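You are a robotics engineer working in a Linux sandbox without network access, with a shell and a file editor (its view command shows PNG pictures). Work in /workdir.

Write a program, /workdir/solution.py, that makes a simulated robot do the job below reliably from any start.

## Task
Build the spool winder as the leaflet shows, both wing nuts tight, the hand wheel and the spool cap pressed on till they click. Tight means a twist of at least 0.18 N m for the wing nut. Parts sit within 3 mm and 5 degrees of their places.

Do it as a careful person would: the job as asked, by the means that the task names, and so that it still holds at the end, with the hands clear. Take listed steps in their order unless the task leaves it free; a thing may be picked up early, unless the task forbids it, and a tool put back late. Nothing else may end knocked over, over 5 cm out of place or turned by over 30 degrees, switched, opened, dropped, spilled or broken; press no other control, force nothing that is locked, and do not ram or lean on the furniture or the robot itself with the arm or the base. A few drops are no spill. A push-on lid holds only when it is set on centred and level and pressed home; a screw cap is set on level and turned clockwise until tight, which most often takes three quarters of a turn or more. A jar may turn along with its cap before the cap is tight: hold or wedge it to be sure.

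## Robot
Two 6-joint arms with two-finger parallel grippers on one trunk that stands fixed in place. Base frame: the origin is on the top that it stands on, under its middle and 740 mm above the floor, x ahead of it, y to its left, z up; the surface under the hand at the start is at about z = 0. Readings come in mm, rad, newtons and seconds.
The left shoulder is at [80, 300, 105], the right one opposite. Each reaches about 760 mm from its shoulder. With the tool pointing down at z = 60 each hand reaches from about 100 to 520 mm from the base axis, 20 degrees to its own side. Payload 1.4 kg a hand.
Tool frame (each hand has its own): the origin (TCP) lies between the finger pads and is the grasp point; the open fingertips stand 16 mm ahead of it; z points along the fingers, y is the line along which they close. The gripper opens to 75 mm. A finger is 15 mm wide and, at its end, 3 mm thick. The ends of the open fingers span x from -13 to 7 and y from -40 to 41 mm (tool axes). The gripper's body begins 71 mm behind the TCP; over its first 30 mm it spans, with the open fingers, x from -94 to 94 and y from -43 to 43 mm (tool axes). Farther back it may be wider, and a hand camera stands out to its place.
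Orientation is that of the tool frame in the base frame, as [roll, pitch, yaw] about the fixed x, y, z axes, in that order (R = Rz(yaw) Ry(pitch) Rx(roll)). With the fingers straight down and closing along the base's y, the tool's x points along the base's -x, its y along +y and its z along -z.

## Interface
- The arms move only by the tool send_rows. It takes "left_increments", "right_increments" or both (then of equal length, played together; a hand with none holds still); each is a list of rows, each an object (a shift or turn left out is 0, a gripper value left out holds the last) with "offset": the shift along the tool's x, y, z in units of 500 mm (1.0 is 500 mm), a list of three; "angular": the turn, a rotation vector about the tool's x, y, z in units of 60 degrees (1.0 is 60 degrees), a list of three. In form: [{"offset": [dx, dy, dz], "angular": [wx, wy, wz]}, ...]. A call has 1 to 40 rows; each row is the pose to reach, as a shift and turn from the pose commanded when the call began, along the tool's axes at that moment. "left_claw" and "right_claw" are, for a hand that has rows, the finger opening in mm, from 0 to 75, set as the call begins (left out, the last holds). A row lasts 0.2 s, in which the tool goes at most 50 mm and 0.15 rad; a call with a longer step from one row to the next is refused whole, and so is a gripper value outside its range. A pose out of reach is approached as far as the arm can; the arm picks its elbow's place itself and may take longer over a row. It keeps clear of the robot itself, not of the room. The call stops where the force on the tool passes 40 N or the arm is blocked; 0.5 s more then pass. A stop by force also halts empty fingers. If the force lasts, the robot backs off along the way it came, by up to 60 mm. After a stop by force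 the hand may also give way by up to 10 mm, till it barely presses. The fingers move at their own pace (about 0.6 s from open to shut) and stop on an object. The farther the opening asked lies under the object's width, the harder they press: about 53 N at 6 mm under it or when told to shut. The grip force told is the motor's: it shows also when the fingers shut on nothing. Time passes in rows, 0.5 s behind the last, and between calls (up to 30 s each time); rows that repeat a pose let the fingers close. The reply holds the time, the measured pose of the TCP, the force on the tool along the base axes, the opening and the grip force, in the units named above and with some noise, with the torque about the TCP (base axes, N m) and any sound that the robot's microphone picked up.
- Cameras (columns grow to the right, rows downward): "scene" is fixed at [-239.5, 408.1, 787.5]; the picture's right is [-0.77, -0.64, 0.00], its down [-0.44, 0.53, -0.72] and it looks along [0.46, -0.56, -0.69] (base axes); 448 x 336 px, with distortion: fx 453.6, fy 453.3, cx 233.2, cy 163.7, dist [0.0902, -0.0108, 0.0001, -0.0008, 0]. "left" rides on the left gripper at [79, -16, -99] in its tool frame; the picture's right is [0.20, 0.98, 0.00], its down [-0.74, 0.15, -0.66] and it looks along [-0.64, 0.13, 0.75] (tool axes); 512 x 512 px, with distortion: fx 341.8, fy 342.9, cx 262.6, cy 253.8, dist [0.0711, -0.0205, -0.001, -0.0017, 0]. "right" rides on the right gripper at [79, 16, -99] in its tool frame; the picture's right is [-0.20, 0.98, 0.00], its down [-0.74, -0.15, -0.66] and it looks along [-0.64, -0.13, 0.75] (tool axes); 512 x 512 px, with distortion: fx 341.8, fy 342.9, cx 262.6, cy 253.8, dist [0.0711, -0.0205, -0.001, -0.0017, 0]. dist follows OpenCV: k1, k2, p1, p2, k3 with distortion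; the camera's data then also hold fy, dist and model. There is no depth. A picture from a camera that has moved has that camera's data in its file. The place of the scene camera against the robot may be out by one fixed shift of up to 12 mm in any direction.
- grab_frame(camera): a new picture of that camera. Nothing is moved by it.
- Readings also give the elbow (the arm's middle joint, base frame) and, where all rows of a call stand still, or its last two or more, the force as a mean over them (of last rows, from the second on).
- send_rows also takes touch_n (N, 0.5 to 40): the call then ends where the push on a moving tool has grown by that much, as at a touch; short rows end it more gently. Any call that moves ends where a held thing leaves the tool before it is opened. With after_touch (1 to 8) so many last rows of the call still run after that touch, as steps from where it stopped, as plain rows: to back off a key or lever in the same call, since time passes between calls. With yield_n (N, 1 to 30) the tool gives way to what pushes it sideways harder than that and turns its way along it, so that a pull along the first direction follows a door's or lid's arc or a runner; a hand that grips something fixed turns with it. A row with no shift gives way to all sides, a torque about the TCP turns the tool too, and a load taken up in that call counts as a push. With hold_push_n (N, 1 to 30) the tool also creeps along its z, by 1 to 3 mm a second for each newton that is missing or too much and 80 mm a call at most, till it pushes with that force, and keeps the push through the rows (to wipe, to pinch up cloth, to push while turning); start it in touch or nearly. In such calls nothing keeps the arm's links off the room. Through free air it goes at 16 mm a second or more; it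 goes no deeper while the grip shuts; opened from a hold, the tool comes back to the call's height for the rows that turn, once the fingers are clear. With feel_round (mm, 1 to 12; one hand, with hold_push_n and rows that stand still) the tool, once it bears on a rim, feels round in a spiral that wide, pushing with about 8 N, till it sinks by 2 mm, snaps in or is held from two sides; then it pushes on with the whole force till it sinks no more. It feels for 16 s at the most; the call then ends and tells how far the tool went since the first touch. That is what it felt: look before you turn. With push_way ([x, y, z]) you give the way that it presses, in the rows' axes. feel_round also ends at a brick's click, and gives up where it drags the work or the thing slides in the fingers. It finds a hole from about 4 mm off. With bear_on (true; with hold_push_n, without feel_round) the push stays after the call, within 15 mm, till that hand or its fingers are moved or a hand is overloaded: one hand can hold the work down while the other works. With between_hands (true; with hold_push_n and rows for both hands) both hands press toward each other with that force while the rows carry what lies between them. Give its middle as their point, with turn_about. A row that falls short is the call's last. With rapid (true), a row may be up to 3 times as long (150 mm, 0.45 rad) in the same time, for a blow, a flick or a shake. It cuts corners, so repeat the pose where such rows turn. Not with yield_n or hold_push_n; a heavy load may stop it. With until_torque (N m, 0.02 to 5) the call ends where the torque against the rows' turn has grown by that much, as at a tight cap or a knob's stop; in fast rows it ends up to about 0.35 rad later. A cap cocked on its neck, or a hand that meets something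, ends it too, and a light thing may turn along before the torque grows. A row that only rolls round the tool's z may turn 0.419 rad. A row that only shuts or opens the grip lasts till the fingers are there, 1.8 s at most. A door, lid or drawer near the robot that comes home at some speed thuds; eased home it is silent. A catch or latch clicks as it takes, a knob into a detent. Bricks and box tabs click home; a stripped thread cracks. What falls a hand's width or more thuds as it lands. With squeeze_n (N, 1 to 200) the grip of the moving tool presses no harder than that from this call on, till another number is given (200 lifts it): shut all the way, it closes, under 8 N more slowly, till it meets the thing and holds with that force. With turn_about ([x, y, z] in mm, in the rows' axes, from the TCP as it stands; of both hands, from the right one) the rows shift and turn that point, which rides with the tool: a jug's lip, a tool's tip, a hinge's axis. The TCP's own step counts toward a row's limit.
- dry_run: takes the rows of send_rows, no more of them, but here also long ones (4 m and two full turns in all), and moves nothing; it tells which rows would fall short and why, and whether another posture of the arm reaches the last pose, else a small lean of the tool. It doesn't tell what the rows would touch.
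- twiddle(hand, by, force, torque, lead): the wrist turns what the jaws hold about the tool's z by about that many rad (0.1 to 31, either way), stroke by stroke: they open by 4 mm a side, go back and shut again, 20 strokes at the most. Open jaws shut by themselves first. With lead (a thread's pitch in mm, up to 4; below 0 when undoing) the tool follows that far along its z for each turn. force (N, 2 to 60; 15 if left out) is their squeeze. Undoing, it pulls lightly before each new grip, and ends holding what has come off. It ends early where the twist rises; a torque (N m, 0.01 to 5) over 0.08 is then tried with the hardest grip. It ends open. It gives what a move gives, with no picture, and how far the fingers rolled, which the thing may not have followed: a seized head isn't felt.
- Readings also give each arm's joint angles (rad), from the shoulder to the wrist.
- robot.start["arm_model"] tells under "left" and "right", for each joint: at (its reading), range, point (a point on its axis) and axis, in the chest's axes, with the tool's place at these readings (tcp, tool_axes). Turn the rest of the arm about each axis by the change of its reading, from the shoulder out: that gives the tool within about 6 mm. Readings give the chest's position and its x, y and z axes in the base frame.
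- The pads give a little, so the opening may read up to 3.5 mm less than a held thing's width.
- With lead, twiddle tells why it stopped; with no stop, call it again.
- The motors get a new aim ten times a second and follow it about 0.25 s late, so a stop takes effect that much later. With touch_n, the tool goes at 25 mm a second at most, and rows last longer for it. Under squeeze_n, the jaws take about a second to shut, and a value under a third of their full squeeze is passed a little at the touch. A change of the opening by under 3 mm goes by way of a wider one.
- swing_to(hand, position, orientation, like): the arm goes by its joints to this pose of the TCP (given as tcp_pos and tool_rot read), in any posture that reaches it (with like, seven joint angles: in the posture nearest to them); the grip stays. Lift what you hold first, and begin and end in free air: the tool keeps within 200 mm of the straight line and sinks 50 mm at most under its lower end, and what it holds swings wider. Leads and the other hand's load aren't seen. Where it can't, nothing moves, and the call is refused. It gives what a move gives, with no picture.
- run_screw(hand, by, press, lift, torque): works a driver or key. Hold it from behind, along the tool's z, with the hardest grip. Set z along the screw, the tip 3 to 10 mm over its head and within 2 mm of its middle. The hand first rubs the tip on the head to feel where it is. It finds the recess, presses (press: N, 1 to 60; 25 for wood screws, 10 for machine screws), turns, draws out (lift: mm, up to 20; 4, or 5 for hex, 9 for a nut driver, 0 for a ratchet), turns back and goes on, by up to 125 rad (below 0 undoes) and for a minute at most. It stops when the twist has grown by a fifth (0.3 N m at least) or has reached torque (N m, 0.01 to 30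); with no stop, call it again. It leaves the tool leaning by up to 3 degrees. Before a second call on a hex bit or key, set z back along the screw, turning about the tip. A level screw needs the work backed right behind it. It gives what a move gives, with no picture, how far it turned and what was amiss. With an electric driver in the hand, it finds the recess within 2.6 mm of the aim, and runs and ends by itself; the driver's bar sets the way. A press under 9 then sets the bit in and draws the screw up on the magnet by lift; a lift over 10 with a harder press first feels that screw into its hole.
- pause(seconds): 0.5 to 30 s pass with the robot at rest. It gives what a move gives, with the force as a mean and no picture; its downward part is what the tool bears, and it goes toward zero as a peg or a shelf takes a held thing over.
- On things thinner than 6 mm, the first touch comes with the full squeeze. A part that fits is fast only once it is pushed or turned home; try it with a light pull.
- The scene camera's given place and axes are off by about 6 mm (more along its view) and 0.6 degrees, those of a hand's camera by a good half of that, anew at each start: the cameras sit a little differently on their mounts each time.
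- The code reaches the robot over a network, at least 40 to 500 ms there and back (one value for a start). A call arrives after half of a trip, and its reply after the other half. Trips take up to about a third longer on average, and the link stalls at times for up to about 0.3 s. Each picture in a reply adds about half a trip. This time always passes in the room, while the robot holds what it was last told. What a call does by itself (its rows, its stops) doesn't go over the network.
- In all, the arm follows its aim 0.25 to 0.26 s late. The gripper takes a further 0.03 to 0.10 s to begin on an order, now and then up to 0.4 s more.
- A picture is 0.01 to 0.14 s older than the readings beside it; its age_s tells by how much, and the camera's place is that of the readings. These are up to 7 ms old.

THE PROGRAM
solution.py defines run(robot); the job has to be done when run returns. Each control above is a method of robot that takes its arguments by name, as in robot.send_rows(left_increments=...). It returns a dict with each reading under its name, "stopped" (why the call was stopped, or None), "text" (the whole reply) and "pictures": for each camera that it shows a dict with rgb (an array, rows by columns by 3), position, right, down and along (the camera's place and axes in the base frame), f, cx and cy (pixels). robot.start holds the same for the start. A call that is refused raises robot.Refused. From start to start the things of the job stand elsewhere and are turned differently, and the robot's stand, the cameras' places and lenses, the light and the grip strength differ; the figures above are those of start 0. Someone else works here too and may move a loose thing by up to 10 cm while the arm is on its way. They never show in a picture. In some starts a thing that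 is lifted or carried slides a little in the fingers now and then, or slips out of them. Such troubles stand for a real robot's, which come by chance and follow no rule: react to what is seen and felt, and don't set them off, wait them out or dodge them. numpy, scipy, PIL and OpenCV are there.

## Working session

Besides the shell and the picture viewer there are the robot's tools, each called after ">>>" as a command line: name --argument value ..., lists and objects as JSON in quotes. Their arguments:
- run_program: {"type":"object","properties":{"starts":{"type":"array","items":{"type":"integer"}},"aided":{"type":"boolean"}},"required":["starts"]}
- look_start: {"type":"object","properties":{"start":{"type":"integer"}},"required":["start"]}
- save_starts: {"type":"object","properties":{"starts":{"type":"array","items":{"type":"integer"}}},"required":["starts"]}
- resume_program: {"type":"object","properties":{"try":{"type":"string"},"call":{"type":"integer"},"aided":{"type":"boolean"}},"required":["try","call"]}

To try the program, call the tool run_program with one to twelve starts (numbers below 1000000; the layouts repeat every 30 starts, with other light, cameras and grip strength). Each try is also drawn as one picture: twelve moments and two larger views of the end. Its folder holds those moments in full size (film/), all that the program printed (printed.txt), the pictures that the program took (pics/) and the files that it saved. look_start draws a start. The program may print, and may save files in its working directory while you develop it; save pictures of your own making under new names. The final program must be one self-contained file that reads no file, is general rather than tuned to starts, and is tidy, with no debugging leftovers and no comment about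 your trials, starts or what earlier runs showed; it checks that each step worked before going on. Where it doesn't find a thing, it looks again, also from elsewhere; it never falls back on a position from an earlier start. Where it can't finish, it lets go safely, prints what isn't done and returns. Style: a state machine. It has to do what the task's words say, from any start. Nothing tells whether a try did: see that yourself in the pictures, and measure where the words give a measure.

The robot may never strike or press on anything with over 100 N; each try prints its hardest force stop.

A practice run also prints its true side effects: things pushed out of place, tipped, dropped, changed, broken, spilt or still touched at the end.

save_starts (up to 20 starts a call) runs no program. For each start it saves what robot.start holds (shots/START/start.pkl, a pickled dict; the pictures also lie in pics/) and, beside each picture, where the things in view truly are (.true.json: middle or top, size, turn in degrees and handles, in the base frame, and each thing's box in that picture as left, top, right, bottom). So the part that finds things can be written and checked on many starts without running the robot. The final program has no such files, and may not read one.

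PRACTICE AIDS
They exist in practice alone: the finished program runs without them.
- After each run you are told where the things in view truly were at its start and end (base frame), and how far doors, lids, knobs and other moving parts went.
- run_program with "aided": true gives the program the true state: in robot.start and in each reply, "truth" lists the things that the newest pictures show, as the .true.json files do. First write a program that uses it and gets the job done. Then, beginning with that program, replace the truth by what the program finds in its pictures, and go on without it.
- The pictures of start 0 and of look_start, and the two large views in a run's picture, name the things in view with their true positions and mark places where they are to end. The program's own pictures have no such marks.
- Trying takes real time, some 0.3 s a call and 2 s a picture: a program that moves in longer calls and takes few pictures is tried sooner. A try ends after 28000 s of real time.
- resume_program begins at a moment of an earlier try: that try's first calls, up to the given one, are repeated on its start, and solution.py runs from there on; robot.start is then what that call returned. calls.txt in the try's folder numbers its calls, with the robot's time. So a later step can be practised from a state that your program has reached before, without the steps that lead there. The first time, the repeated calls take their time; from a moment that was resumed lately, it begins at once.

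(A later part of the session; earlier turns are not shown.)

```bash
cd /workdir; cat src/d_finding.py
```

```text
# ---------------------------------------------------------------- finding things

CELL = 2.5
BENCH_AREA = np.array([(20.0, -780.0), (700.0, 520.0)])
# Direction of each paint in log-colour space, its width, and the strength from which it counts.
PAINTS = {"red": (6, 17, 0.36), "orange": (39, 15, 0.34), "yellow": (78, 16, 0.37),
          "green": (140, 30, 0.22), "blue": (-125, 25, 0.27), "purple": (-60, 20, 0.2)}
# Brightness at which a pixel begins to count as each grey, and at which it counts in full.
GREYS = {"white": (0.35, 0.55), "dark": (0.8, 0.55), "steel": (0.12, 0.25)}


@lru_cache(maxsize=40)
def smoothed(view):
    return cv2.GaussianBlur(view.rgb, (0, 0), 1.0)


def likeness(colour, rgb):
    """How much balanced colours are of the named colour, from 0 to 1."""
    red, green, blue = np.moveaxis(np.log(rgb + 0.02), -1, 0)
    warmth, cast, light = red - blue, 2 * green - red - blue, rgb[..., 1]
    if colour in PAINTS:
        hue, width, strength = PAINTS[colour]
        off_hue = np.abs(wrap(np.arctan2(green - blue, red - green) / DEG - hue, 360))
        return ramp(off_hue, width + 5, width - 3) * ramp(np.hypot(green - blue, red - green) - strength, -0.06, 0.06)
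    if colour == "bench":
        return ramp(warmth, 0.13, 0.19) * ramp(warmth, 0.62, 0.52) * ramp(np.abs(cast - 0.08), 0.2, 0.14)
    plain = ramp(np.abs(cast), 0.22, 0.14)
    if colour == "slate":
        return plain * ramp(warmth, 0.0, -0.06) * ramp(warmth, -0.42, -0.32) * ramp(light, 0.9, 0.8)
    return plain * ramp(warmth, 0.21, 0.13) * ramp(warmth, -0.16, -0.08) * ramp(light, *GREYS[colour])


def ground_grid(area):
    return np.stack(np.meshgrid(*(np.arange(low, high, CELL) for low, high in area.T), 0.0, indexing="ij"), -1)[:, :, 0]


def mosaic(views, colour, level, area):
    """Evidence, from -1 to 1, for a colour on a level plane; 0 where nothing was seen."""
    grid = ground_grid(area).astype(np.float32) + np.float32(level * UP)
    evidence, total = np.zeros((2,) + grid.shape[:2])
    for view in views:
        low, high = ((view.eye[:2] + 250 * view.camera[:2, 2] + [[-330], [330]] - area[0]) / CELL).clip(0).astype(int)
        window = slice(low[0], high[0]), slice(low[1], high[1])
        if grid[window].size:
            pixels = view.project(grid[window])
            seen = view.sees(pixels)
            weight = ((view.eye[2] - level) / norm(grid[window][seen] - view.eye)) ** 4
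            if len(weight):
                evidence[window][seen] += weight * (2 * likeness(colour, sample(smoothed(view), pixels[seen]) * view.gain) - 1)
                total[window][seen] += weight
    return evidence / (total + 0.005)


def footprint_peaks(solid, colour, views, area, count):
    """Frames on the bench at which a solid fits the mosaic of a colour best."""
    plate = solid.half_x > 50
    evidence = mosaic(views, colour, solid.top if plate else 0.3 * solid.bottom + 0.7 * solid.top, area)
    half = CELL * np.ceil((np.hypot(solid.half_x, solid.half_y) + 10) / CELL)
    patch = ground_grid(np.array([(-half, -half), (half + 1, half + 1)]))
    best, best_yaw = np.full(evidence.shape, -np.inf), np.zeros(evidence.shape)
    for yaw in np.arange(0, 180, 3 if plate else 15 if solid.half_x != solid.half_y else 180) * DEG:
        gap = solid.outside(patch @ rz(yaw))
        inside, ring = gap < 0, (gap > 2) & (gap < 10)
        score = cv2.filter2D(np.float32(evidence), -1, np.float32(inside / inside.sum() - ring / ring.sum()),
                             borderType=cv2.BORDER_CONSTANT)
        best_yaw[score > best] = yaw
        best = np.maximum(best, score)
    grid, frames = ground_grid(area), []
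    while len(frames) < count and best.max() > 0.3:
        peak = np.unravel_index(best.argmax(), best.shape)
        frames.append(pose(rz(best_yaw[peak]), grid[peak]))
        best[norm(grid - grid[peak]) < solid.half_x + 10] = 0
    return frames


def probes(body, eye):
    """Points near a body, grouped by what a ray from the eye through them should show."""
    across = np.linalg.svd((body.middle - eye)[None])[2][1:]
    size = 1.15 * np.hypot(body.kind.radius, body.kind.height / 2) + 4
    steps = np.linspace(-size, size, int(np.clip(1.3 * size, 30, 110)))
    points = body.middle + np.array(np.meshgrid(steps, steps)).reshape(2, -1).T @ across
    beyond = eye + 3 * (points - eye)
    near = body.hides(beyond, eye, 4.0)
    points, beyond = points[near], beyond[near]
    groups = {"around": ~body.hides(beyond, eye, 0.7), "bore": np.zeros(len(points), bool)}
    local, local_eye = apply(inverse(body.frame), points), apply(inverse(body.frame), eye)
    for solid in sorted(body.kind.solids, key=lambda s: (s.bore, s.top)):
        if solid.bore:
            mouth = local_eye + (solid.top - local_eye[2]) / (local[:, 2:] - local_eye[2]) * (local - local_eye)
            name, hit = "bore", solid.outside(mouth) < 0
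            hit[hit] = ~body.hides(apply(body.frame, mouth[hit]), eye, -0.3)
        else:
            alone = Body(replace(body.kind, solids=(solid,)), body.frame)
            name, hit = solid.colour or body.kind.colour, alone.hides(beyond, eye, -0.3)
        groups = {key: members & ~hit for key, members in groups.items()}
        groups[name] = groups.get(name, False) | hit
    return {name: points[members][::members.sum() // 200 + 1] for name, members in groups.items() if members.any()}


def resemblance(view, body, shifts):
    """For each shift of a body: how well the picture shows it there (up to 1), and how much of it is in view."""
    shown = {}
    for name, points in probes(body, view.eye).items():
        pixels = view.project(points + shifts[:, None])
        shown[name] = sample(smoothed(view), pixels) * view.gain, view.sees(pixels)

    def mean(name, values, unseen=0.5):
        return ((values * shown[name][1]).sum(1) + unseen) / (shown[name][1].sum(1) + 1)

    colour = body.kind.colour
    inside, around = shown[colour][0], shown["around"][0]
    score = mean(colour, likeness(colour, inside)) - mean("around", likeness(colour, around))
    score *= 0.6 + 0.4 * mean("around", likeness("bench", around))
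    if "red" in shown and colour != "red":
        score *= 0.4 + 0.6 * mean("red", likeness("red", shown["red"][0]))
    if "bore" in shown:
        darker = 1 - shown["bore"][0].max(-1) / mean(colour, inside.max(-1))[:, None]
        score *= 0.6 + 0.55 * mean("bore", ramp(darker, 0.0, 0.25))
    return score, shown[colour][1].mean(1)


def shifts_within(reach, step):
    steps = np.arange(-reach, reach + 0.01, step)
    return np.array(list(product(steps, steps, [0.0])))


def settle(body, views, span=2 * np.pi):
    """The frame near a body's own that its nearest pictures agree on most, and their agreement."""
    kind = body.kind
    rim = apply(body.frame, kind.solids[0].outline()[0] + kind.solids[0].top * UP)
    worth = [view.sees(view.project(rim)).mean() ** 3 / norm(view.eye - body.place) for view in views]
    views = [views[i] for i in np.argsort(worth)[:-5:-1] if worth[i] > 1e-4]
    if kind.solids[0].half_x > kind.solids[0].half_y:
        rounds = [(np.add.outer(np.arange(0, kind.period, np.pi), (-DEG, 0, DEG)).ravel(), 4.5, 1.5, 3),
                  ((-0.4 * DEG, 0, 0.4 * DEG), 1, 1, 4)]
    elif body.lean % 180:
        rounds = [(np.arange(-span / 2, span / 2, 15 * DEG), 2 * round(3 + kind.height / 9), 2, 2),
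                  (np.arange(-8, 9, 4) * DEG, 2, 1, 4)]
    elif kind in (NUT, WHEEL):
        rounds = [(np.arange(0, kind.period, 20 * DEG), 6, 2, 2), ((-7 * DEG, 0, 7 * DEG), 2, 1, 4)]
    else:
        rounds = [((0,), 2 * round(3 + kind.height / 9), 2, 2), ((0,), 2, 1, 4)]
    frame, best = body.frame, 0.0
    for turns, reach, step, used in rounds:
        shifts, start, best = shifts_within(reach, step), Body(kind, frame), 0.0
        for turn in turns:
            turned = start.turned(turn, start.middle)
            total, weights = np.zeros(len(shifts)), 0.02
            for view in views[:used]:
                score, in_view = resemblance(view, turned, shifts)
                weight = (in_view * 200 / norm(view.eye - turned.place)) ** 2
                total, weights = total + weight * score, weights + weight
            if (total / weights).max() > best:
                best, frame = (total / weights).max(), shift(*shifts[(total / weights).argmax()]) @ turned.frame
        if best < 0.15:
            break
    return frame, best


def detect(kind, lean, views, area, count):
    """Things of a kind that rest on the bench at a lean, as (agreement, body)."""
    footprint, rest = kind.solids[0], lying(kind, lean)
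    if 0 < lean <= 100:
        footprint = Solid(kind.height / 2, FALLS[kind].width / 2, 2, 0, 1.5 * rest[2, 3])
    found = [settle(Body(kind, frame @ rest), views)
             for frame in footprint_peaks(footprint, kind.colour, views, area, count)]
    return [(score, Body(kind, frame)) for frame, score in found]


def take_stock(views, wanted, known, near, area=BENCH_AREA, leans=(0,)):
    """Bodies for a list of kinds, as far as the pictures show them; the farther from `near`, the less likely."""
    hits = [(score - 0.25 * ramp(norm(body.place - near), 400, 800), body)
            for kind, lean in product(dict.fromkeys(wanted), leans)
            for score, body in detect(kind, lean, views, area, 8 * wanted.count(kind))]
    bodies = []
    for score, body in sorted(hits, key=lambda hit: -hit[0]):
        missing = wanted.count(body.kind) > sum(other.kind is body.kind for other in bodies)
        room = min(other.distance(body.middle * (1, 1, 0) + 3 * UP) for other in [*known, *bodies])
        if missing and score > 0.33 and room > min(8, body.kind.radius - 1):
            bodies.append(body)
    return bodies


def square_turn(view, top):
    """The turn, about a frame at its middle, of the plain top face of the crank's square end."""
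    shifts, grid, light = shifts_within(2, 0.25), shifts_within(5.8, 0.4), view.light()
    inside = np.abs(grid).max(1) < 4.3
    face = np.median(sample(light, view.project(apply(top, shifts))), 0)
    alike = np.exp(-(norm(np.log((light + 0.01) / (face + 0.01))) / 0.3) ** 2)

    def match(turn):
        seen = sample(alike, view.project(apply(top, grid @ rz(turn).T + shifts[:, None])))
        return (seen[:, inside].mean(1) - seen[:, ~inside].mean(1)).max()

    return max(np.arange(0, 90, 1.5) * DEG, key=match)


def best_lookouts(cameras, ground, count=4):
    """Indices of the few camera poses that between them show a patch of the bench best."""
    local = np.array([apply(inverse(camera), ground.reshape(-1, 3)) for camera in cameras])
    sight = local[..., :2] / np.maximum(local[..., 2:], 1)
    worth = (np.abs(sight + (0, 0.3)) < (0.65, 0.4)).all(2) / norm(local)
    chosen = []
    for _ in range(count):
        chosen.append(worth.sum(1).argmax())
        worth[:, worth[chosen[-1]] > 0] *= 0.3
        worth[chosen[-1]] = 0
    return sorted(set(chosen))


def axles_in(holder, views):
    """The axles of a full holder, whose one empty hole, dark against its rim, tells which way round it lies."""
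    def shade(x):
        rings = apply(holder.frame @ shift(x, 0, 14), np.multiply.outer((0.6, 2.4), AXLE.solids[0].outline()[0]))
        shades = [np.divide(*np.median(sample(smoothed(view), view.project(rings))[..., 1] + 1.0, 1))
                  for view in views if view.sees(view.project(rings)).all()]
        return np.median(shades) if shades else 0.55

    if shade(SPARE_HOLE_X) > shade(-SPARE_HOLE_X):
        holder.frame = holder.frame @ pose(rz(np.pi))
    return [Body(AXLE, holder.frame @ shift(x, 0, 4)) for x in HOLDER_X]
```

```bash
cd /workdir; cat src/e_arm.py src/f_room.py src/g_plan.py
```

```text
# ---------------------------------------------------------------- moving an arm

STIFFNESS = np.array([80, 80, 80, 10, 10, 10]) * 1e3
FRICTION_LAG = np.array([5, 12, 10, 7, 8, 8]) * 1e-3
SHAKE = np.array([14, 24, -22, 22, 22, 22]) * 1e-3
WRIST = np.array([0, 0, 0, 1, 1, 0])


class Setback(Exception):
    """A step did not go as planned."""


class Halt(Setback):
    """The robot ended a motion early."""


def grip(yaw, tilt=0.0):
    """Tool axes with a level line between the fingers, leaning forward by the tilt."""
    return rz(yaw) @ ry(-tilt) @ DOWN


def around(hand, radius, bearing, z, tilt=0.0, yaw=0.0):
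    """Tool pose about the foot of an arm; angles in degrees, positive towards the other arm."""
    bearing, yaw = -SIDE[hand] * bearing * DEG, -SIDE[hand] * yaw * DEG
    return pose(grip(bearing + yaw, tilt * DEG), ROOT[hand] + rz(bearing) @ (radius, 0, z))


class Arm:
    """One arm. Its joints stick, so it leads them when it moves and shakes them out when it stops."""

    def __init__(self, robot, hand):
        self.robot, self.hand, self.model = robot, hand, ArmModel(hand)
        self.clicked = False
        self.take(robot.start)
        self.aim, self.adrift = self.q, True

    def take(self, reply):
        self.reply, self.q = reply, read_joints(reply, self.hand)
        self.clicked |= any(sound in reply["text"] for sound in ("snap", "click"))

    @property
    def tool(self):
        return self.model.tool(self.q)

    @property
    def opening(self):
        return self.reply[self.hand + "_gripper_width"]

    @property
    def twist(self):
        """Torque in N m with which the tool is held back from turning clockwise."""
        return self.reply[self.hand + "_torque"][2]

    def margin(self, tool):
        q = self.model.joints(tool)
        return -1.0 if q is None else min((q - JOINT_LOW).min(), (JOINT_HIGH - q).min())

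    def joints(self, tool):
        if self.margin(tool) < 0.02:
            raise Setback("a pose is out of reach")
        return self.model.joints(tool)

    def swing(self, q):
        """Goes to joint angles outright, which also settles any doubt about the present aim."""
        target = forward(self.hand, q)
        try:
            self.take(self.robot.swing_to(
                hand=self.hand, position=target[:3, 3].tolist(), like=np.insert(q, 2, 0).tolist(),
                orientation=Rotation.from_matrix(target[:3, :3]).as_euler("xyz").tolist()))
            self.aim, self.adrift = q, False
        except self.robot.Refused:
            self.play([q, q])

    def play(self, waypoints, opening=None, **options):
        """Runs through joint angles, one row each unless a step is too long for that."""
        poses, last = [forward(self.hand, self.aim)], self.aim
        pace = 3 if options.get("rapid") else 1
        for q in np.clip(waypoints, JOINT_LOW + 0.01, JOINT_HIGH - 0.01):
            speeds = np.array([jacobian(self.hand, at) @ (q - last) for at in np.linspace(last, q, 3)])
            count = int(max(norm(speeds[:, :3]).max() / 44, norm(speeds[:, 3:]).max() / 0.135) / pace) + 1
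            poses += [forward(self.hand, at) for at in np.linspace(last, q, count + 1)[1:]]
            last = q
        self.aim = last
        for first in range(1, len(poses), 40):
            steps = [inverse(poses[first - 1]) @ target for target in poses[first:first + 40]]
            order = {self.hand + "_increments": [
                {"offset": (step[:3, 3] / 500).tolist(), "angular": (rotvec(step) / (60 * DEG)).tolist()}
                for step in steps]}
            if opening is not None and first == 1:
                order[self.hand + "_claw"] = float(np.clip(opening, 0, FULLY_OPEN))
            self.take(self.robot.send_rows(**order, **options))
            if self.reply["stopped"] or "short" in self.reply["text"] or "out of reach" in self.reply["text"]:
                self.aim, self.adrift = self.q, True
                raise Halt(self.reply["stopped"] or "the arm fell short")

    def set_fingers(self, opening):
        self.play([self.aim] * 2, opening)
        self.clicked = False

    def raised(self, height):
        """The tool pose straight above the present one, by the height or by as much of it as can be reached."""
        tools = [shift(z=z) @ self.tool for z in np.linspace(height, 0, 6)]
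        return next((tool for tool in tools if self.margin(tool) > 0.04), self.tool)

    def follow(self, tools, lead=1.0):
        """Joint angles through tool poses after the first, each led by the lag that friction will take back."""
        path = np.array([self.joints(tool) for tool in tools])
        return list(path[1:] + lead * FRICTION_LAG * np.clip(np.diff(path, axis=0) * (len(path) - 1) / 0.006, -1, 1))

    def line(self, target, step=20.0, start=None, lead=1.0):
        start = self.tool if start is None else start
        way, turn = target[:3, 3] - start[:3, 3], rotvec(target[:3, :3] @ start[:3, :3].T)
        count = int(max(norm(way) / step, norm(turn) / 0.12)) + 1
        return self.follow([pose(rot(turn * t) @ start[:3, :3], start[:3, 3] + way * t)
                            for t in np.linspace(0, 1, count + 1)], lead)

    def shake(self, q, which=1, rows=10):
        """A dying shake, after which the joints rest at their aim and not beside it."""
        return [q + which * SHAKE * size * (-1) ** i for i, size in enumerate(np.linspace(1, 0.2, rows))] + [q]

    def go(self, target, step=20.0):
        self.play(self.line(target, step) + self.shake(self.joints(target), 0.85, 8))

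    def bearing_down(self, q, force):
        """The aim with which the arm, held up at these joint angles, presses straight down."""
        return q - force * jacobian(self.hand, q + self.model.errors[:6])[2] / STIFFNESS

    def look(self):
        picture = self.robot.grab_frame(camera=self.hand)["pictures"][self.hand]
        return View(picture, self.hand, self.q, self.opening).locate(self.model)


# ---------------------------------------------------------------- keeping clear of things

TRAVEL_LEVEL = 100.0
ROBOT_PARTS = [Body(Kind("mast", "", (disc(55, 0, 38), disc(39, 0, 110), disc(28, 0, 700, x=-10))), np.eye(4)),
               *(Body(Kind("arm foot", "", (disc(38, 0, 75), Solid(42, 108, 0, 0, 5))), shift(*root))
                 for root in ROOT.values())]
KEEP_OUT = Solid(42, 108, 0, 0, 52)     # the box round the foot of an arm that the robot will not enter


@lru_cache(maxsize=None)
def hand_points(opening):
    """Points on the skin of the fingers, and of the palm and camera, in the tool frame."""
    fingers = [(x, side * (opening / 2 + y), z)
               for z, thick in ((16, 3), (8, 4.5), (0, 6), (-8, 7.5), (-16, 9), (-28, 15), (-45, 22), (-62, 30))
               for x in np.linspace(6.5, max(0.92 * z - 21, -62), 7 if z < 8 else 3)
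               for y in (0, thick) for side in (1, -1)]
    palm = [(x, y, z) for y in np.linspace(-44, 44, 7)
            for x, z in [(x, -71) for x in range(-94, 30, 15)] + [(50, -95), (72, -105), (90, -87), (106, -105),
                                                                  (-94, -101), (-80, -166), (-80, -240)]]
    return np.array(fingers), np.array(palm, float)


def own_clearance(arm, tool, opening):
    """Room between the hand and the arms' feet or its own upper arm, as it is and as the robot reckons it."""
    points = np.vstack([hand_points(round(opening))[0], (86, -20 * SIDE[arm.hand], -120)])
    needed = np.r_[np.full(len(points) - 1, 47), 60]
    q = arm.model.joints(tool)
    reckoned = apply(forward(arm.hand, q), points)
    least = KEEP_OUT.distance(reckoned - ROOT["left" if tool[1, 3] > 0 else "right"]).min() - 2
    for angles in (q, q + arm.model.errors[:6]):
        frames = links(arm.hand, angles)
        local = apply(inverse(frames[1]) @ frames[-1] @ FLANGE_TO_TOOL, points)
        least = min(least, (norm(local - np.clip(local[:, 2:], 0, 264) * UP) - needed).min())
    return least


class Room:
    """What is known to stand on the bench: modelled bodies, and a height map of everything else."""

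    def __init__(self, views, bodies):
        self.bodies, grid = bodies, ground_grid(BENCH_AREA)
        evidence = mosaic(views, "bench", 0.0, BENCH_AREA)
        known = np.min([solid.outside(apply(inverse(body.frame), grid))
                        for body in bodies + ROBOT_PARTS for solid in body.kind.solids], 0) < 14
        bare = cv2.medianBlur(np.uint8((evidence > 0.05) | known), 7)
        self.open_bench = cv2.erode(bare, np.ones((15, 15), np.uint8)) > 0
        covered = cv2.medianBlur(np.uint8((evidence < -0.6) & ~known), 7) > 0
        heights = np.zeros(covered.shape, np.float32)
        heights[covered] = self.carve(grid[covered], views)
        # Where the bench is hidden up to its far edge, a leaflet leans over it.
        behind = np.cumprod(bare[::-1] == 0, 0)[::-1] * np.maximum.accumulate(covered, 0)
        heights = np.where(behind, np.minimum(2 * CELL * np.cumsum(behind * covered, 0), 270), heights)
        self.heights = cv2.dilate(np.float32(heights), np.ones((1, 7), np.uint8))

    @staticmethod
    def carve(cells, views):
        """How high each cell may be built up, since no picture shows the bench through it."""
        heights = np.full(len(cells), 8.0)
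        for level in range(8, 72, 8):
            solid = np.flatnonzero(heights == level)
            for view in views:
                pixels = view.project(cells[solid] + level * UP)
                seen = np.flatnonzero(view.sees(pixels))
                solid = np.delete(solid, seen[likeness("bench", sample(smoothed(view), pixels[seen]) * view.gain) > 0.9])
            heights[solid] += 8
        return heights

    def clearance(self, points, ignore=()):
        """Least distance of points from anything but the bare bench."""
        height = sample(self.heights, (points[:, 1::-1] - BENCH_AREA[0, ::-1]) / CELL, cv2.INTER_NEAREST)
        least = np.where(height > 0, 0.5 * (points[:, 2] - height), 50).min()
        for body in self.bodies + ROBOT_PARTS:
            if body not in ignore and norm(points[:, :2] - body.place[:2]).min() < body.kind.radius + 75:
                least = min(least, body.distance(points).min())
        return least

    def hand_clearance(self, tools, opening, ignore=()):
        """Room left round the hand at some tool poses; the palm is given a wider berth than the fingers."""
        return min(self.clearance(np.vstack([apply(tool, points) for tool in tools]), ignore) - berth
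                   for points, berth in zip(hand_points(round(opening)), (0, 5)))

    def others(self, *bodies):
        return [body for body in self.bodies if body not in bodies]

    def carried_by(self, body):
        """The axles that stand in a holder."""
        return [other for other in self.bodies if (body.kind, other.kind) == (HOLDER, AXLE) and other.place[2] > 2]

    def put(self, body, frame):
        """Notes a body at a new place, turned as little as its symmetry allows, with all that it carries."""
        if body.kind.period:
            turn = yaw_of(frame) - yaw_of(body.frame)
            frame = frame @ pose(rz(wrap(turn, body.kind.period) - turn))
        for rider in self.carried_by(body):
            rider.frame = frame @ inverse(body.frame) @ rider.frame
        body.frame, self.bodies = frame, self.others(body) + [body]

    def free_spots(self, part, turns):
        """Frames on the bare bench at which a part could be put down."""
        footprint = np.vstack([solid.outline()[0][::3] for solid in part.kind.solids]) + UP
        for x, y, turn in product(range(150, 460, 50), range(-550, 310, 50), turns):
            points = apply(upright(x, y, 0, turn), footprint)
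            cells = ((points[:, :2] - BENCH_AREA[0]) / CELL).astype(int)
            if self.open_bench[tuple(cells.T)].all() and self.clearance(points, (part,)) > 18:
                yield upright(x, y, 0, turn)

    def aloft(self, arm, tool, opening, load):
        """A pose from which the arm can travel, as straight above the given one as it can reach."""
        points = np.vstack([*hand_points(round(opening)), load])
        out = (tool[:3, 3] - ROOT[arm.hand]) * (1, 1, 0)
        ways = sorted(product((0, 15, 30, 60, 100, 150), (0, 5, 10, 15, 22, 30, 40, -20), (0, 40, 80)),
                      key=lambda way: way[0] + 0.7 * abs(way[1]) + way[2])
        for pull, lean, ahead in ways:
            axes = rot(lean * DEG * np.cross(unit(out), UP)) @ tool[:3, :3]
            raised = pose(axes, tool[:3, 3] + pull * np.sign(300 - norm(out)) * unit(out) + (ahead, 0, 0))
            raised[2, 3] = max(TRAVEL_LEVEL - (points @ axes[2]).min(), tool[2, 3])
            if (arm.margin(raised) > 0.08 and own_clearance(arm, raised, opening) > 12
                    and self.clearance(apply(raised, points)) > 6):
                return raised
        raise Setback("there is no room to raise the hand")

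    def route(self, arm, target, opening, load=np.zeros((0, 3))):
        """Joint angles that lead up, across and down to the target; `load` are points of a held part."""
        points = np.vstack([*hand_points(round(opening)), load])
        start, end = (self.aloft(arm, tool, opening, load) for tool in (arm.tool, target))
        for radii in ((0, 900), (220, 400), (250, 330), (190, 190)):
            corners = [arm.joints(start)]
            for tool in (start, end) * (radii[0] > 0):
                out = (tool[:3, 3] - ROOT[arm.hand]) * (1, 1, 0)
                drawn_in = shift(*(np.clip(norm(out), *radii) - norm(out)) * unit(out)) @ tool
                corners.append(arm.joints(drawn_in if arm.margin(drawn_in) > 0.05 else tool))
            corners.append(arm.joints(end))
            passed = [arm.model.tool(q) for a, b in zip(corners, corners[1:])
                      for q in np.linspace(a, b, int(8 * np.abs(b - a).max()) + 1)]
            if (self.clearance(np.vstack([apply(tool, points) for tool in passed])) > 3
                    and min(own_clearance(arm, tool, opening) for tool in passed) > 5):
                return arm.line(start, 30) + corners[1:] + arm.line(target, 35, end)
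        raise Setback("there is no clear way across the bench")
# ---------------------------------------------------------------- the leaflet, and how to hold each part

ANY_TURN = tuple(np.arange(-180, 180, 15) * DEG)
TILTS = tuple(np.array([10, 0, 18, 26, -12, 33, 40, -24, 46, -36]) * DEG)


@dataclass(frozen=True)
class Hold:
    """Where the fingers take a part: its width there, and the height down to which they reach."""
    width: float
    low: float
    turns: tuple = ANY_TURN

    def tool(self, turn, tilt):
        """The tool in the frame of the part; a leaning finger grips near its lower corner."""
        x = 3 * np.clip(tilt / (20 * DEG), -1, 1)
        return pose(grip(turn, tilt), (self.low + (5.5 - abs(x)) * np.sin(abs(tilt))) * UP) @ shift(-x, 0, -16)

    @property
    def wide(self):
        return min(self.width + 18, FULLY_OPEN)

    @property
    def loose(self):
        return self.width + 9


HOLDS = {AXLE: Hold(8, 15), CRANK: Hold(14, 12.5), SMALL_IDLER: Hold(31, 2), LARGE_IDLER: Hold(43, 2),
         SPINDLE: Hold(14, 19), PILLAR: Hold(16, 3), BRIDGE: Hold(26, 1.8, (0, np.pi)),
         NUT: Hold(14, 2, (0, np.pi)), COLLAR: Hold(36, 1.8), WHEEL: Hold(56, 7),
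         SPOOL: Hold(58, 16), CAP: Hold(26, 3), POST: Hold(16, 22), ROLLER: Hold(22, 1.8)}


@dataclass(frozen=True)
class Step:
    """One part and its seat on the base. Its underside first meets something at the level `mouth`."""
    kind: Kind
    x: float
    y: float
    z: float
    mouth: float
    turns: tuple = ANY_TURN
    clicks: bool = False

    @property
    def nudge(self):
        """The turn that may free the part where it hangs."""
        return 0.8 * np.pi / self.kind.teeth if self.kind.teeth else (0.6 if self.kind is BRIDGE else 10) * DEG

    def frame(self, turn, level=None):
        return upright(self.x, self.y, self.z if level is None else level, turn)

    def way(self, turn):
        """Frames on the base through which the part gets to its seat."""
        if self.kind is NUT:
            return [self.frame(turn, self.mouth + HOVER)] + [self.frame(turn - by, self.mouth - 2) for by in STROKE]
        return [self.frame(turn, level) for level in np.linspace(self.mouth + HOVER, self.z, 3)]


AXLE_TOP, STUD_TOP, BRIDGE_TOP, SHAFT_TOP = 38.0, 44.8, 37.9, 72.8
HOVER = 15.0
STROKE = np.linspace(0, np.pi, 9)
WING_SPAN = 42.0
LEAFLET = (*(Step(AXLE, x, ROW, 4, PLATE) for x in AXLE_X),
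           *(Step(kind, x, ROW, PLATE, AXLE_TOP) for kind, x in zip((CRANK, SMALL_IDLER, LARGE_IDLER, SPINDLE), AXLE_X)),
           *(Step(PILLAR, x, ROW, PLATE, STUD_TOP) for x in STUD_X),
           Step(BRIDGE, 0, ROW, 30, SHAFT_TOP, turns=(0,)),
           *(Step(NUT, x, ROW, BRIDGE_TOP, STUD_TOP) for x in STUD_X),
           Step(COLLAR, AXLE_X[3], ROW, BRIDGE_TOP, SHAFT_TOP),
           Step(WHEEL, AXLE_X[0], ROW, 40, 50, turns=(), clicks=True),
           Step(SPOOL, AXLE_X[3], ROW, 45.7, SHAFT_TOP),
           Step(CAP, AXLE_X[3], ROW, SHAFT_TOP, 80.7, clicks=True),
           Step(POST, 0, POST_Y, 4.2, PLATE),
           Step(ROLLER, 0, POST_Y, 51.2, 68.2))


@dataclass
class Move:
    """A way to take a part somewhere: `grasp` is the tool in the part's frame, `way` the frames it passes."""
    cost: float = np.inf
    arm: Arm = None
    part: Body = None
    grasp: np.ndarray = None
    way: list = None


def cheapest(moves):
    return min(moves, key=lambda move: move.cost, default=Move())


def lowered_to(frame):
    return [shift(z=height) @ frame for height in (30, 15, 0)]


class Planner:
    """Chooses arm, grasp and turn for a part; `failed` are tool poses that did not work before."""

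    def __init__(self, room, arms, part, failed=()):
        self.room, self.arms, self.part, self.failed = room, arms, part, failed
        self.hold, self.known = HOLDS[part.kind], {}

    def awkwardness(self, arm, way, grasp, opening):
        """Cost of the postures along a way; infinite if one is out of reach or touches something."""
        tools = [frame @ grasp for frame in way]
        key = arm.hand, opening, (tools[-1].round(3) + 0.0).tobytes()
            self.known[key] = np.inf
            margin = min(arm.margin(tool) for tool in (*tools[::2], tools[-1]))
            if margin > 0.08:
                own = min(own_clearance(arm, tool, opening) for tool in tools)
                clearance = self.room.hand_clearance(tools, opening, (self.part,)) if own > 0 else 0
                if clearance > 0.5:
                    self.known[key] = (np.mean([arm.model.joints(tool)[5] for tool in (tools[0], tools[-1])]) ** 2 / 2
                                       + 4 * (ramp(margin, 0.35, 0.08) + ramp(clearance, 6, 0.5)) + 8 * ramp(own, 15, 0)
                                       + 6 * sum(np.allclose(tools[-1][:3, :3], bad[:3, :3], atol=0.3)
                                                 and norm(tools[-1][:3, 3] - bad[:3, 3]) < 15 for bad in self.failed))

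    def carrying(self, arm, grasp, ways):
        """The best of some ways for a part that is held with this grasp."""
        return cheapest(Move(self.awkwardness(arm, way, grasp, self.hold.loose), arm, self.part, grasp, way)
                        for way in ways)

    def direct(self, start, ways):
        best = Move()
        for tilt, arm, turn in product(TILTS, self.arms, self.hold.turns):
            grasp, cost = self.hold.tool(turn, tilt), ((tilt - TILTS[0]) / (14 * DEG)) ** 2
            if cost < best.cost:
                cost += 0.5 * self.awkwardness(arm, lowered_to(start), grasp, self.hold.wide)
            if cost < best.cost:
                move = self.carrying(arm, grasp, ways)
                best = cheapest([best, replace(move, cost=move.cost + cost)])
        return best

    def by_way_of_bench(self, ways):
        """The first of two moves, for a part that cannot get to its seat in one."""
        part, goal, options = self.part, ways[0][-1][:3, 3], []
        turns = ANY_TURN[::3] if part.kind in (BRIDGE, NUT) else (0,)
        spots = sorted(self.room.free_spots(part, turns),
                       key=lambda spot: np.hypot(norm(spot[:3, 3] - goal), norm(spot[:3, 3] - part.place)))
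        for spot in spots:
            ends = [spot] if len(turns) > 1 else [spot @ pose(rz(turn)) for turn in ANY_TURN]
            first = self.direct(part.frame, [lowered_to(end) for end in ends])
            second = self.direct(first.way[-1], ways) if first.arm else first
            if second.arm:
                options.append(replace(first, cost=first.cost + 2 * second.cost))
                if len(options) == 6:
                    break
        return cheapest(options)

    def viewing(self):
        """The best posture from which to look at the part."""
        above = [[shift(z=50) @ self.part.frame]]
        return cheapest(self.carrying(arm, self.hold.tool(turn, TILTS[0]), above)
                        for arm, turn in product(self.arms, ANY_TURN))

    def winding(self, seat):
        """The best half turn in which to wind a nut down to its seat, again and again."""
        best = Move()
        for tilt, arm, turn in product(sorted(TILTS, key=abs), self.arms, ANY_TURN):
            grasp, cost = self.hold.tool(0, tilt), (tilt / (10 * DEG)) ** 2 + (arm is not self.arms[0])
            if cost < best.cost:
                way = [seat @ pose(rz(turn - by)) for by in STROKE]
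                best = cheapest([best, Move(cost + self.awkwardness(arm, way, grasp, WING_SPAN), arm, self.part, grasp, way)])
        return best
```

```bash
cd /workdir; sed -n 1,260p src/h_job.py
```

```text
# ---------------------------------------------------------------- the job

# Radius, bearing, height, tilt and yaw of the poses from which each arm looks over the bench.
SURVEY = [(390, -45, 175, 15, 0), (390, -15, 175, 15, 0), (390, 15, 175, 15, 0), (390, 45, 175, 15, 0),
          (290, 60, 155, 0, 20), (280, 35, 160, -12, 85), (290, 20, 155, 0, 10), (280, 0, 160, -12, -85),
          (290, -20, 155, 0, -10), (290, -60, 155, 0, 0), (165, -70, 155, 0, 0), (165, -25, 155, 0, 0),
          (165, 25, 155, 0, 0), (165, 70, 155, 0, 0), (230, 30, 240, 22, 0)]
PARKED = (220, -45, 150)
GAP = 4.0               # height over the mouth at which a part is lined up
SEATED = 1.3            # a part is home when it is less than this above its seat
PITCH = 1.0
TIGHT = 0.33            # N m beyond the twist of a nut that runs freely
PATIENCE = 12           # setbacks allowed in one step


class Builder:
    """The state machine. Each state is a method that returns the next one."""

    def __init__(self, robot):
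        self.robot, self.arms = robot, [Arm(robot, hand) for hand in SIDE]
        self.todo = list(LEAFLET)
        self.room = self.base = self.lost = None
        self.arm, self.part, self.grasp = self.arms[-1], None, None
        self.holding, self.spot = False, None
        self.turn = self.level = self.stroke_end = 0.0
        self.free_twists = []
        self.setbacks, self.failed, self.doubted = 0, [], []

    def advance(self, state):
        try:
            return state()
        except (Setback, self.robot.Refused) as trouble:
            print(f"{state.__name__}: {trouble}")
            trace('SETBACK', state.__name__, trouble)  # DEV
            self.setbacks += 1
            if state == self.finish:
                return None
            if state == self.give_up:
                return self.finish
            return self.recover if self.setbacks <= PATIENCE else self.give_up

    # ------------------------------------------------------------ helpers

    @property
    def step(self):
        return self.todo[0]

    def over_seat(self, level, turn=None):
        """The tool pose that holds the part over its seat, with its underside at a level."""
        return self.base.frame @ self.step.frame(self.turn if turn is None else turn, level) @ self.grasp

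    def on_base(self):
        """The frame of the held part on the base."""
        return inverse(self.base.frame) @ self.arm.tool @ inverse(self.grasp)

    def height(self):
        return self.on_base()[2, 3]

    def has_part(self):
        return abs(self.arm.opening + 1.4 - HOLDS[self.part.kind].width) < 3

    def load(self):
        """Points of what the hand holds, in the tool frame."""
        return apply(inverse(self.grasp), self.part.kind.skin) if self.holding else np.zeros((0, 3))

    def rise(self):
        arm = self.arm
        arm.play(arm.line(self.room.aloft(arm, arm.tool, arm.opening, self.load()), 25))

    def travel(self, target, opening=None):
        arm = self.arm
        if opening and arm.tool[2, 3] < TRAVEL_LEVEL:
            self.rise()
        route = self.room.route(arm, target, opening or arm.opening, self.load())
        arm.play(route + arm.shake(arm.joints(target), rows=5), opening)

    def park(self):
        self.travel(around(self.arm.hand, *PARKED))

    def change_to(self, arm):
        if arm is not self.arm:
            self.park()
            self.arm = arm

    def see_base(self, view, *in_front):
        """Follows the base, which slides easily, in a picture taken over the seat."""
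        seat = apply(self.base.frame, (self.step.x, self.step.y, 0))
        old = self.base.frame  # DEV
        frame, share = track(view, self.base, seat, [*in_front, *self.room.others(self.base)])
        trace('   base', apply(frame, (self.step.x, self.step.y, 0)) - seat, 'yaw %.2f' % (wrap(yaw_of(frame) - yaw_of(old)) / DEG), 'z %.2f' % frame[2, 3], round(share, 2))  # DEV
        if share < 0.45:
            keep(view, 'baselost', self.base)  # DEV
            self.lost = self.base
            raise Setback("the base is not where it was")
        self.base.frame = frame

    def see_on_seat(self, view, level, reach):
        """The level at which a picture shows the part on the axis of its seat, and the share of its edges."""
        part = Body(self.step.kind, self.base.frame @ self.step.frame(self.turn, level))
        frame, share = fit(view, part, (0.1, 0.1, 2, 0, 0, 0.05 * (part.kind.period > 0)), [self.base],
                           search=np.arange(-min(reach, 2), reach + 0.1, 0.25)[:, None] * UP)
        trace('   on seat', apply(inverse(self.base.frame @ self.step.frame(0)), frame[:3, 3]), round(share, 2)); keep(view, 'seat', Body(part.kind, frame), self.base)  # DEV
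        return (inverse(self.base.frame) @ frame)[2, 3], share

    def see_in_hand(self, view, level=None):
        """Measures the grasp anew; a part that rests on something is known to be at that level."""
        part, axes = self.part, rz(yaw_of(view.tool @ pose(rz(np.pi / 2))) - np.pi / 2)
        part.frame = view.tool @ inverse(self.grasp)
        old = part.frame  # DEV
        spread = np.array([1, 0.4, 0.4, 0.003, 0.006, 0.05 * (part.kind in (BRIDGE, WHEEL))])
        if level is not None:
            part.frame, spread[2] = shift(z=level - (inverse(self.base.frame) @ part.frame)[2, 3]) @ part.frame, 0.1
        frame, share = fit(view, part, spread, axes=axes, search=np.arange(-5, 5.1, 0.5)[:, None] * (1, 0, 0))
        trace('   in hand', (frame[:3, 3] - old[:3, 3]) @ axes, rotvec(frame @ inverse(old)) @ axes / DEG, round(share, 2)); keep(view, 'hand', Body(part.kind, frame))  # DEV
        if share > 0.35:
            part.frame, self.grasp = frame, inverse(frame) @ view.tool

    def landing(self):
        """By how much the part would miss the mouth if only the shoulder sank, the gap, and its rates by joint."""
        arm, step = self.arm, self.step
        bottom = (arm.tool @ inverse(self.grasp))[:3, 3]
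        rates = jacobian(arm.hand, arm.q + arm.model.errors[:6])
        rates = rates[:3] + np.cross(rates[3:].T, bottom - arm.tool[:3, 3]).T
        miss = bottom - apply(self.base.frame, (step.x, step.y, step.mouth - 0.5))
        return miss - rates[:, 1] * miss[2] / rates[2, 1], miss[2] - 0.5, rates

    def sink(self):
        """Jiggles the part down, a few mm at a time, till it is home or stays put."""
        arm, before = self.arm, np.inf
        while self.step.z + SEATED < self.height() < before - 1.5:
            before = self.height()
            path = arm.line(self.over_seat(max(before - 6, self.step.z - 3)), 2, lead=0.5)
            arm.play([q + 0.4 * SHAKE * (-1) ** i for i, q in enumerate(path)] + path[-1:])
            trace('   sunk', self.on_base()[:3, 3] - self.step.frame(0)[:3, 3], arm.reply[arm.hand + '_force'])  # DEV

    def stroke(self, start, end, pace, lift=0.0):
        """Joint angles that take the hand round the stud, by `pace` radians a row."""
        turns = np.linspace(start, end, int(abs(end - start) / pace) + 2)
        return self.arm.follow([self.over_seat(self.level + lift, turn) for turn in turns])

    def ease_off(self, force):
        self.arm.play([self.arm.bearing_down(self.arm.q, share * force) for share in (0.7, 0.4, 0.15)]
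                      + self.arm.shake(self.arm.q, 0.5, 3))

    # ------------------------------------------------------------ finding and choosing

    def survey(self):
        """Looks over the whole bench, calibrates the arms and takes stock."""
        views = []
        for arm in self.arms:
            for spot in SURVEY:
                arm.swing(backward(arm.hand, around(arm.hand, *spot)))
                views.append(arm.look())
            arm.swing(backward(arm.hand, around(arm.hand, *PARKED)))
        models, miss = calibrate(views)
        trace('calibrated', round(miss, 2)); keep_survey(views, models)  # DEV
        if miss > 1.0:
            raise Setback("the pictures of the bench do not agree")
        for arm in self.arms:
            arm.model = models[arm.hand]
        wanted = [BASE, HOLDER] + [step.kind for step in LEAFLET if step.kind is not AXLE]
        bodies = take_stock(views, wanted, ROBOT_PARTS)
        for holder in [body for body in bodies if body.kind is HOLDER]:
            bodies += axles_in(holder, views)
        if not {BASE, HOLDER} <= {body.kind for body in bodies}:
            raise Setback("the base or the axles are not in sight")
        self.room, self.base = Room(views, bodies), next(body for body in bodies if body.kind is BASE)
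        return self.choose

    def search(self):
        """Looks for a thing round the place where it was, and then all over the bench."""
        lost, views, room = self.lost, [], self.room
        near = lost.place[:2] + [[-140], [140]]
        ground = ground_grid(near)[::8, ::8]
        lookouts = [(arm, backward(arm.hand, around(arm.hand, *spot))) for arm, spot in product(self.arms, SURVEY)
                    if not self.holding or (arm is self.arm and spot[0] > 200)]
        known = room.others(lost, *room.carried_by(lost)) + ROBOT_PARTS + self.doubted[:-1]
        nearest = best_lookouts([arm.model.camera(q) for arm, q in lookouts], ground)
        for chosen, area in ((nearest, near), (sorted(set(range(len(lookouts))) - set(nearest)), BENCH_AREA)):
            for arm, q in (lookouts[i] for i in chosen):
                self.change_to(arm)
                self.travel(arm.model.tool(q), None if self.holding else FULLY_OPEN)
                views.append(arm.look())
                keep(views[-1], 'search')  # DEV
            for found in take_stock(views, [lost.kind], known, area):
                trace('found', lost.kind.name, found.place, 'moved', found.place - lost.place)  # DEV
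                room.put(lost, found.frame)
                self.lost = None
                return self.recover
        raise Setback(f"the {lost.kind.name} is nowhere to be seen")

    def choose(self):
        """Picks the part, arm and grasp for the next step."""
        if not self.todo:
            return self.finish
        step = self.step
        if not step.turns:
            return self.read_square
        planners = [Planner(self.room, self.arms, body, self.failed)
                    for body in self.room.bodies if body.kind is step.kind]
        if not planners:
            self.lost = Body(step.kind, self.base.frame)
            return self.search
        ways = [[self.base.frame @ frame for frame in step.way(turn)] for turn in step.turns]
        move, self.spot = cheapest(planner.direct(planner.part.frame, ways) for planner in planners), None
        if not move.arm:
            move = cheapest(planner.by_way_of_bench(ways) for planner in planners)
            if not move.arm:
                raise Setback(f"there is no way to take the {step.kind.name} to its seat")
            self.spot = move.way[-1]
        self.change_to(move.arm)
        self.part, self.grasp, self.turn = move.part, move.grasp, yaw_of(inverse(self.base.frame) @ move.way[0])
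        trace('==', step.kind.name, move.arm.hand, self.part.place, 'cost', round(move.cost, 1), 'tilt', round(np.degrees(np.arcsin(-self.grasp[2, 0]))), 'turn', round(self.turn / DEG), '' if self.spot is None else f'FERRY {self.spot[:2, 3]}')  # DEV
        return self.approach

    def read_square(self):
        """Looks how the square end of the crank is turned, since the hand wheel has to match it."""
        step = self.step
        square = Body(SQUARE, self.base.frame @ step.frame(0))
        move = Planner(self.room, self.arms, Body(CAP, square.frame)).viewing()
        self.change_to(move.arm)
        self.travel(move.way[0] @ move.grasp, FULLY_OPEN)
        view = self.arm.look()
        self.see_base(view)
        frame, share = max((fit(view, Body(SQUARE, self.base.frame @ step.frame(turn)), (0.4, 0.4, 0.2, 0, 0, 0.2))
                            for turn in np.arange(0, 90, 7.5) * DEG), key=lambda result: result[1])
        turn = yaw_of(inverse(self.base.frame) @ frame)
        trace('square', round(turn / DEG, 1), round(share, 2)); keep(view, 'square', Body(SQUARE, frame))  # DEV
        self.todo[0] = replace(step, turns=tuple(turn + np.arange(4) * np.pi / 2))
        return self.choose

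    # ------------------------------------------------------------ fetching

    def approach(self):
        """Goes over the part and looks where exactly it is."""
        part, room, hold = self.part, self.room, HOLDS[self.part.kind]
        self.travel(shift(z=max(40, part.kind.height - hold.low + 10)) @ part.frame @ self.grasp, hold.wide)
        view, before = self.arm.look(), part.frame
        sought = next((body for body in room.bodies if part in room.carried_by(body)), part)
        frame, score = settle(sought, [view])
        start = frame if sought.kind in (NUT, WHEEL) else sought.frame
        frame, share = fit(view, Body(sought.kind, start), (3, 3, 0, 0, 0, 0.05 * (sought.kind.period > 2)),
                           room.others(sought), search=shifts_within(5, 0.5))
        trace('seen', frame[:3, 3] - sought.place, 'yaw %.1f' % (wrap(yaw_of(frame) - yaw_of(sought.frame)) / DEG), round(score, 2), round(share, 2)); keep(view, 'approach', Body(sought.kind, frame))  # DEV
        if share < 0.42:
            self.lost = sought
            self.doubted.append(replace(sought))
            raise Setback(f"the {sought.kind.name} is not where it was")
        room.put(sought, frame)
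        change = inverse(before) @ part.frame
        return self.pick if norm(change[:3, 3]) < 4 and abs(yaw_of(change)) < 15 * DEG else self.choose

    def pick(self):
        arm, part = self.arm, self.part
        self.failed.append(part.frame @ self.grasp)
        arm.go(part.frame @ self.grasp, 12)
        off = arm.tool[:3, 3] - (part.frame @ self.grasp)[:3, 3]
        if off[2] > 3.5:
            raise Setback("the fingers came down on something")
        arm.set_fingers(0)
```

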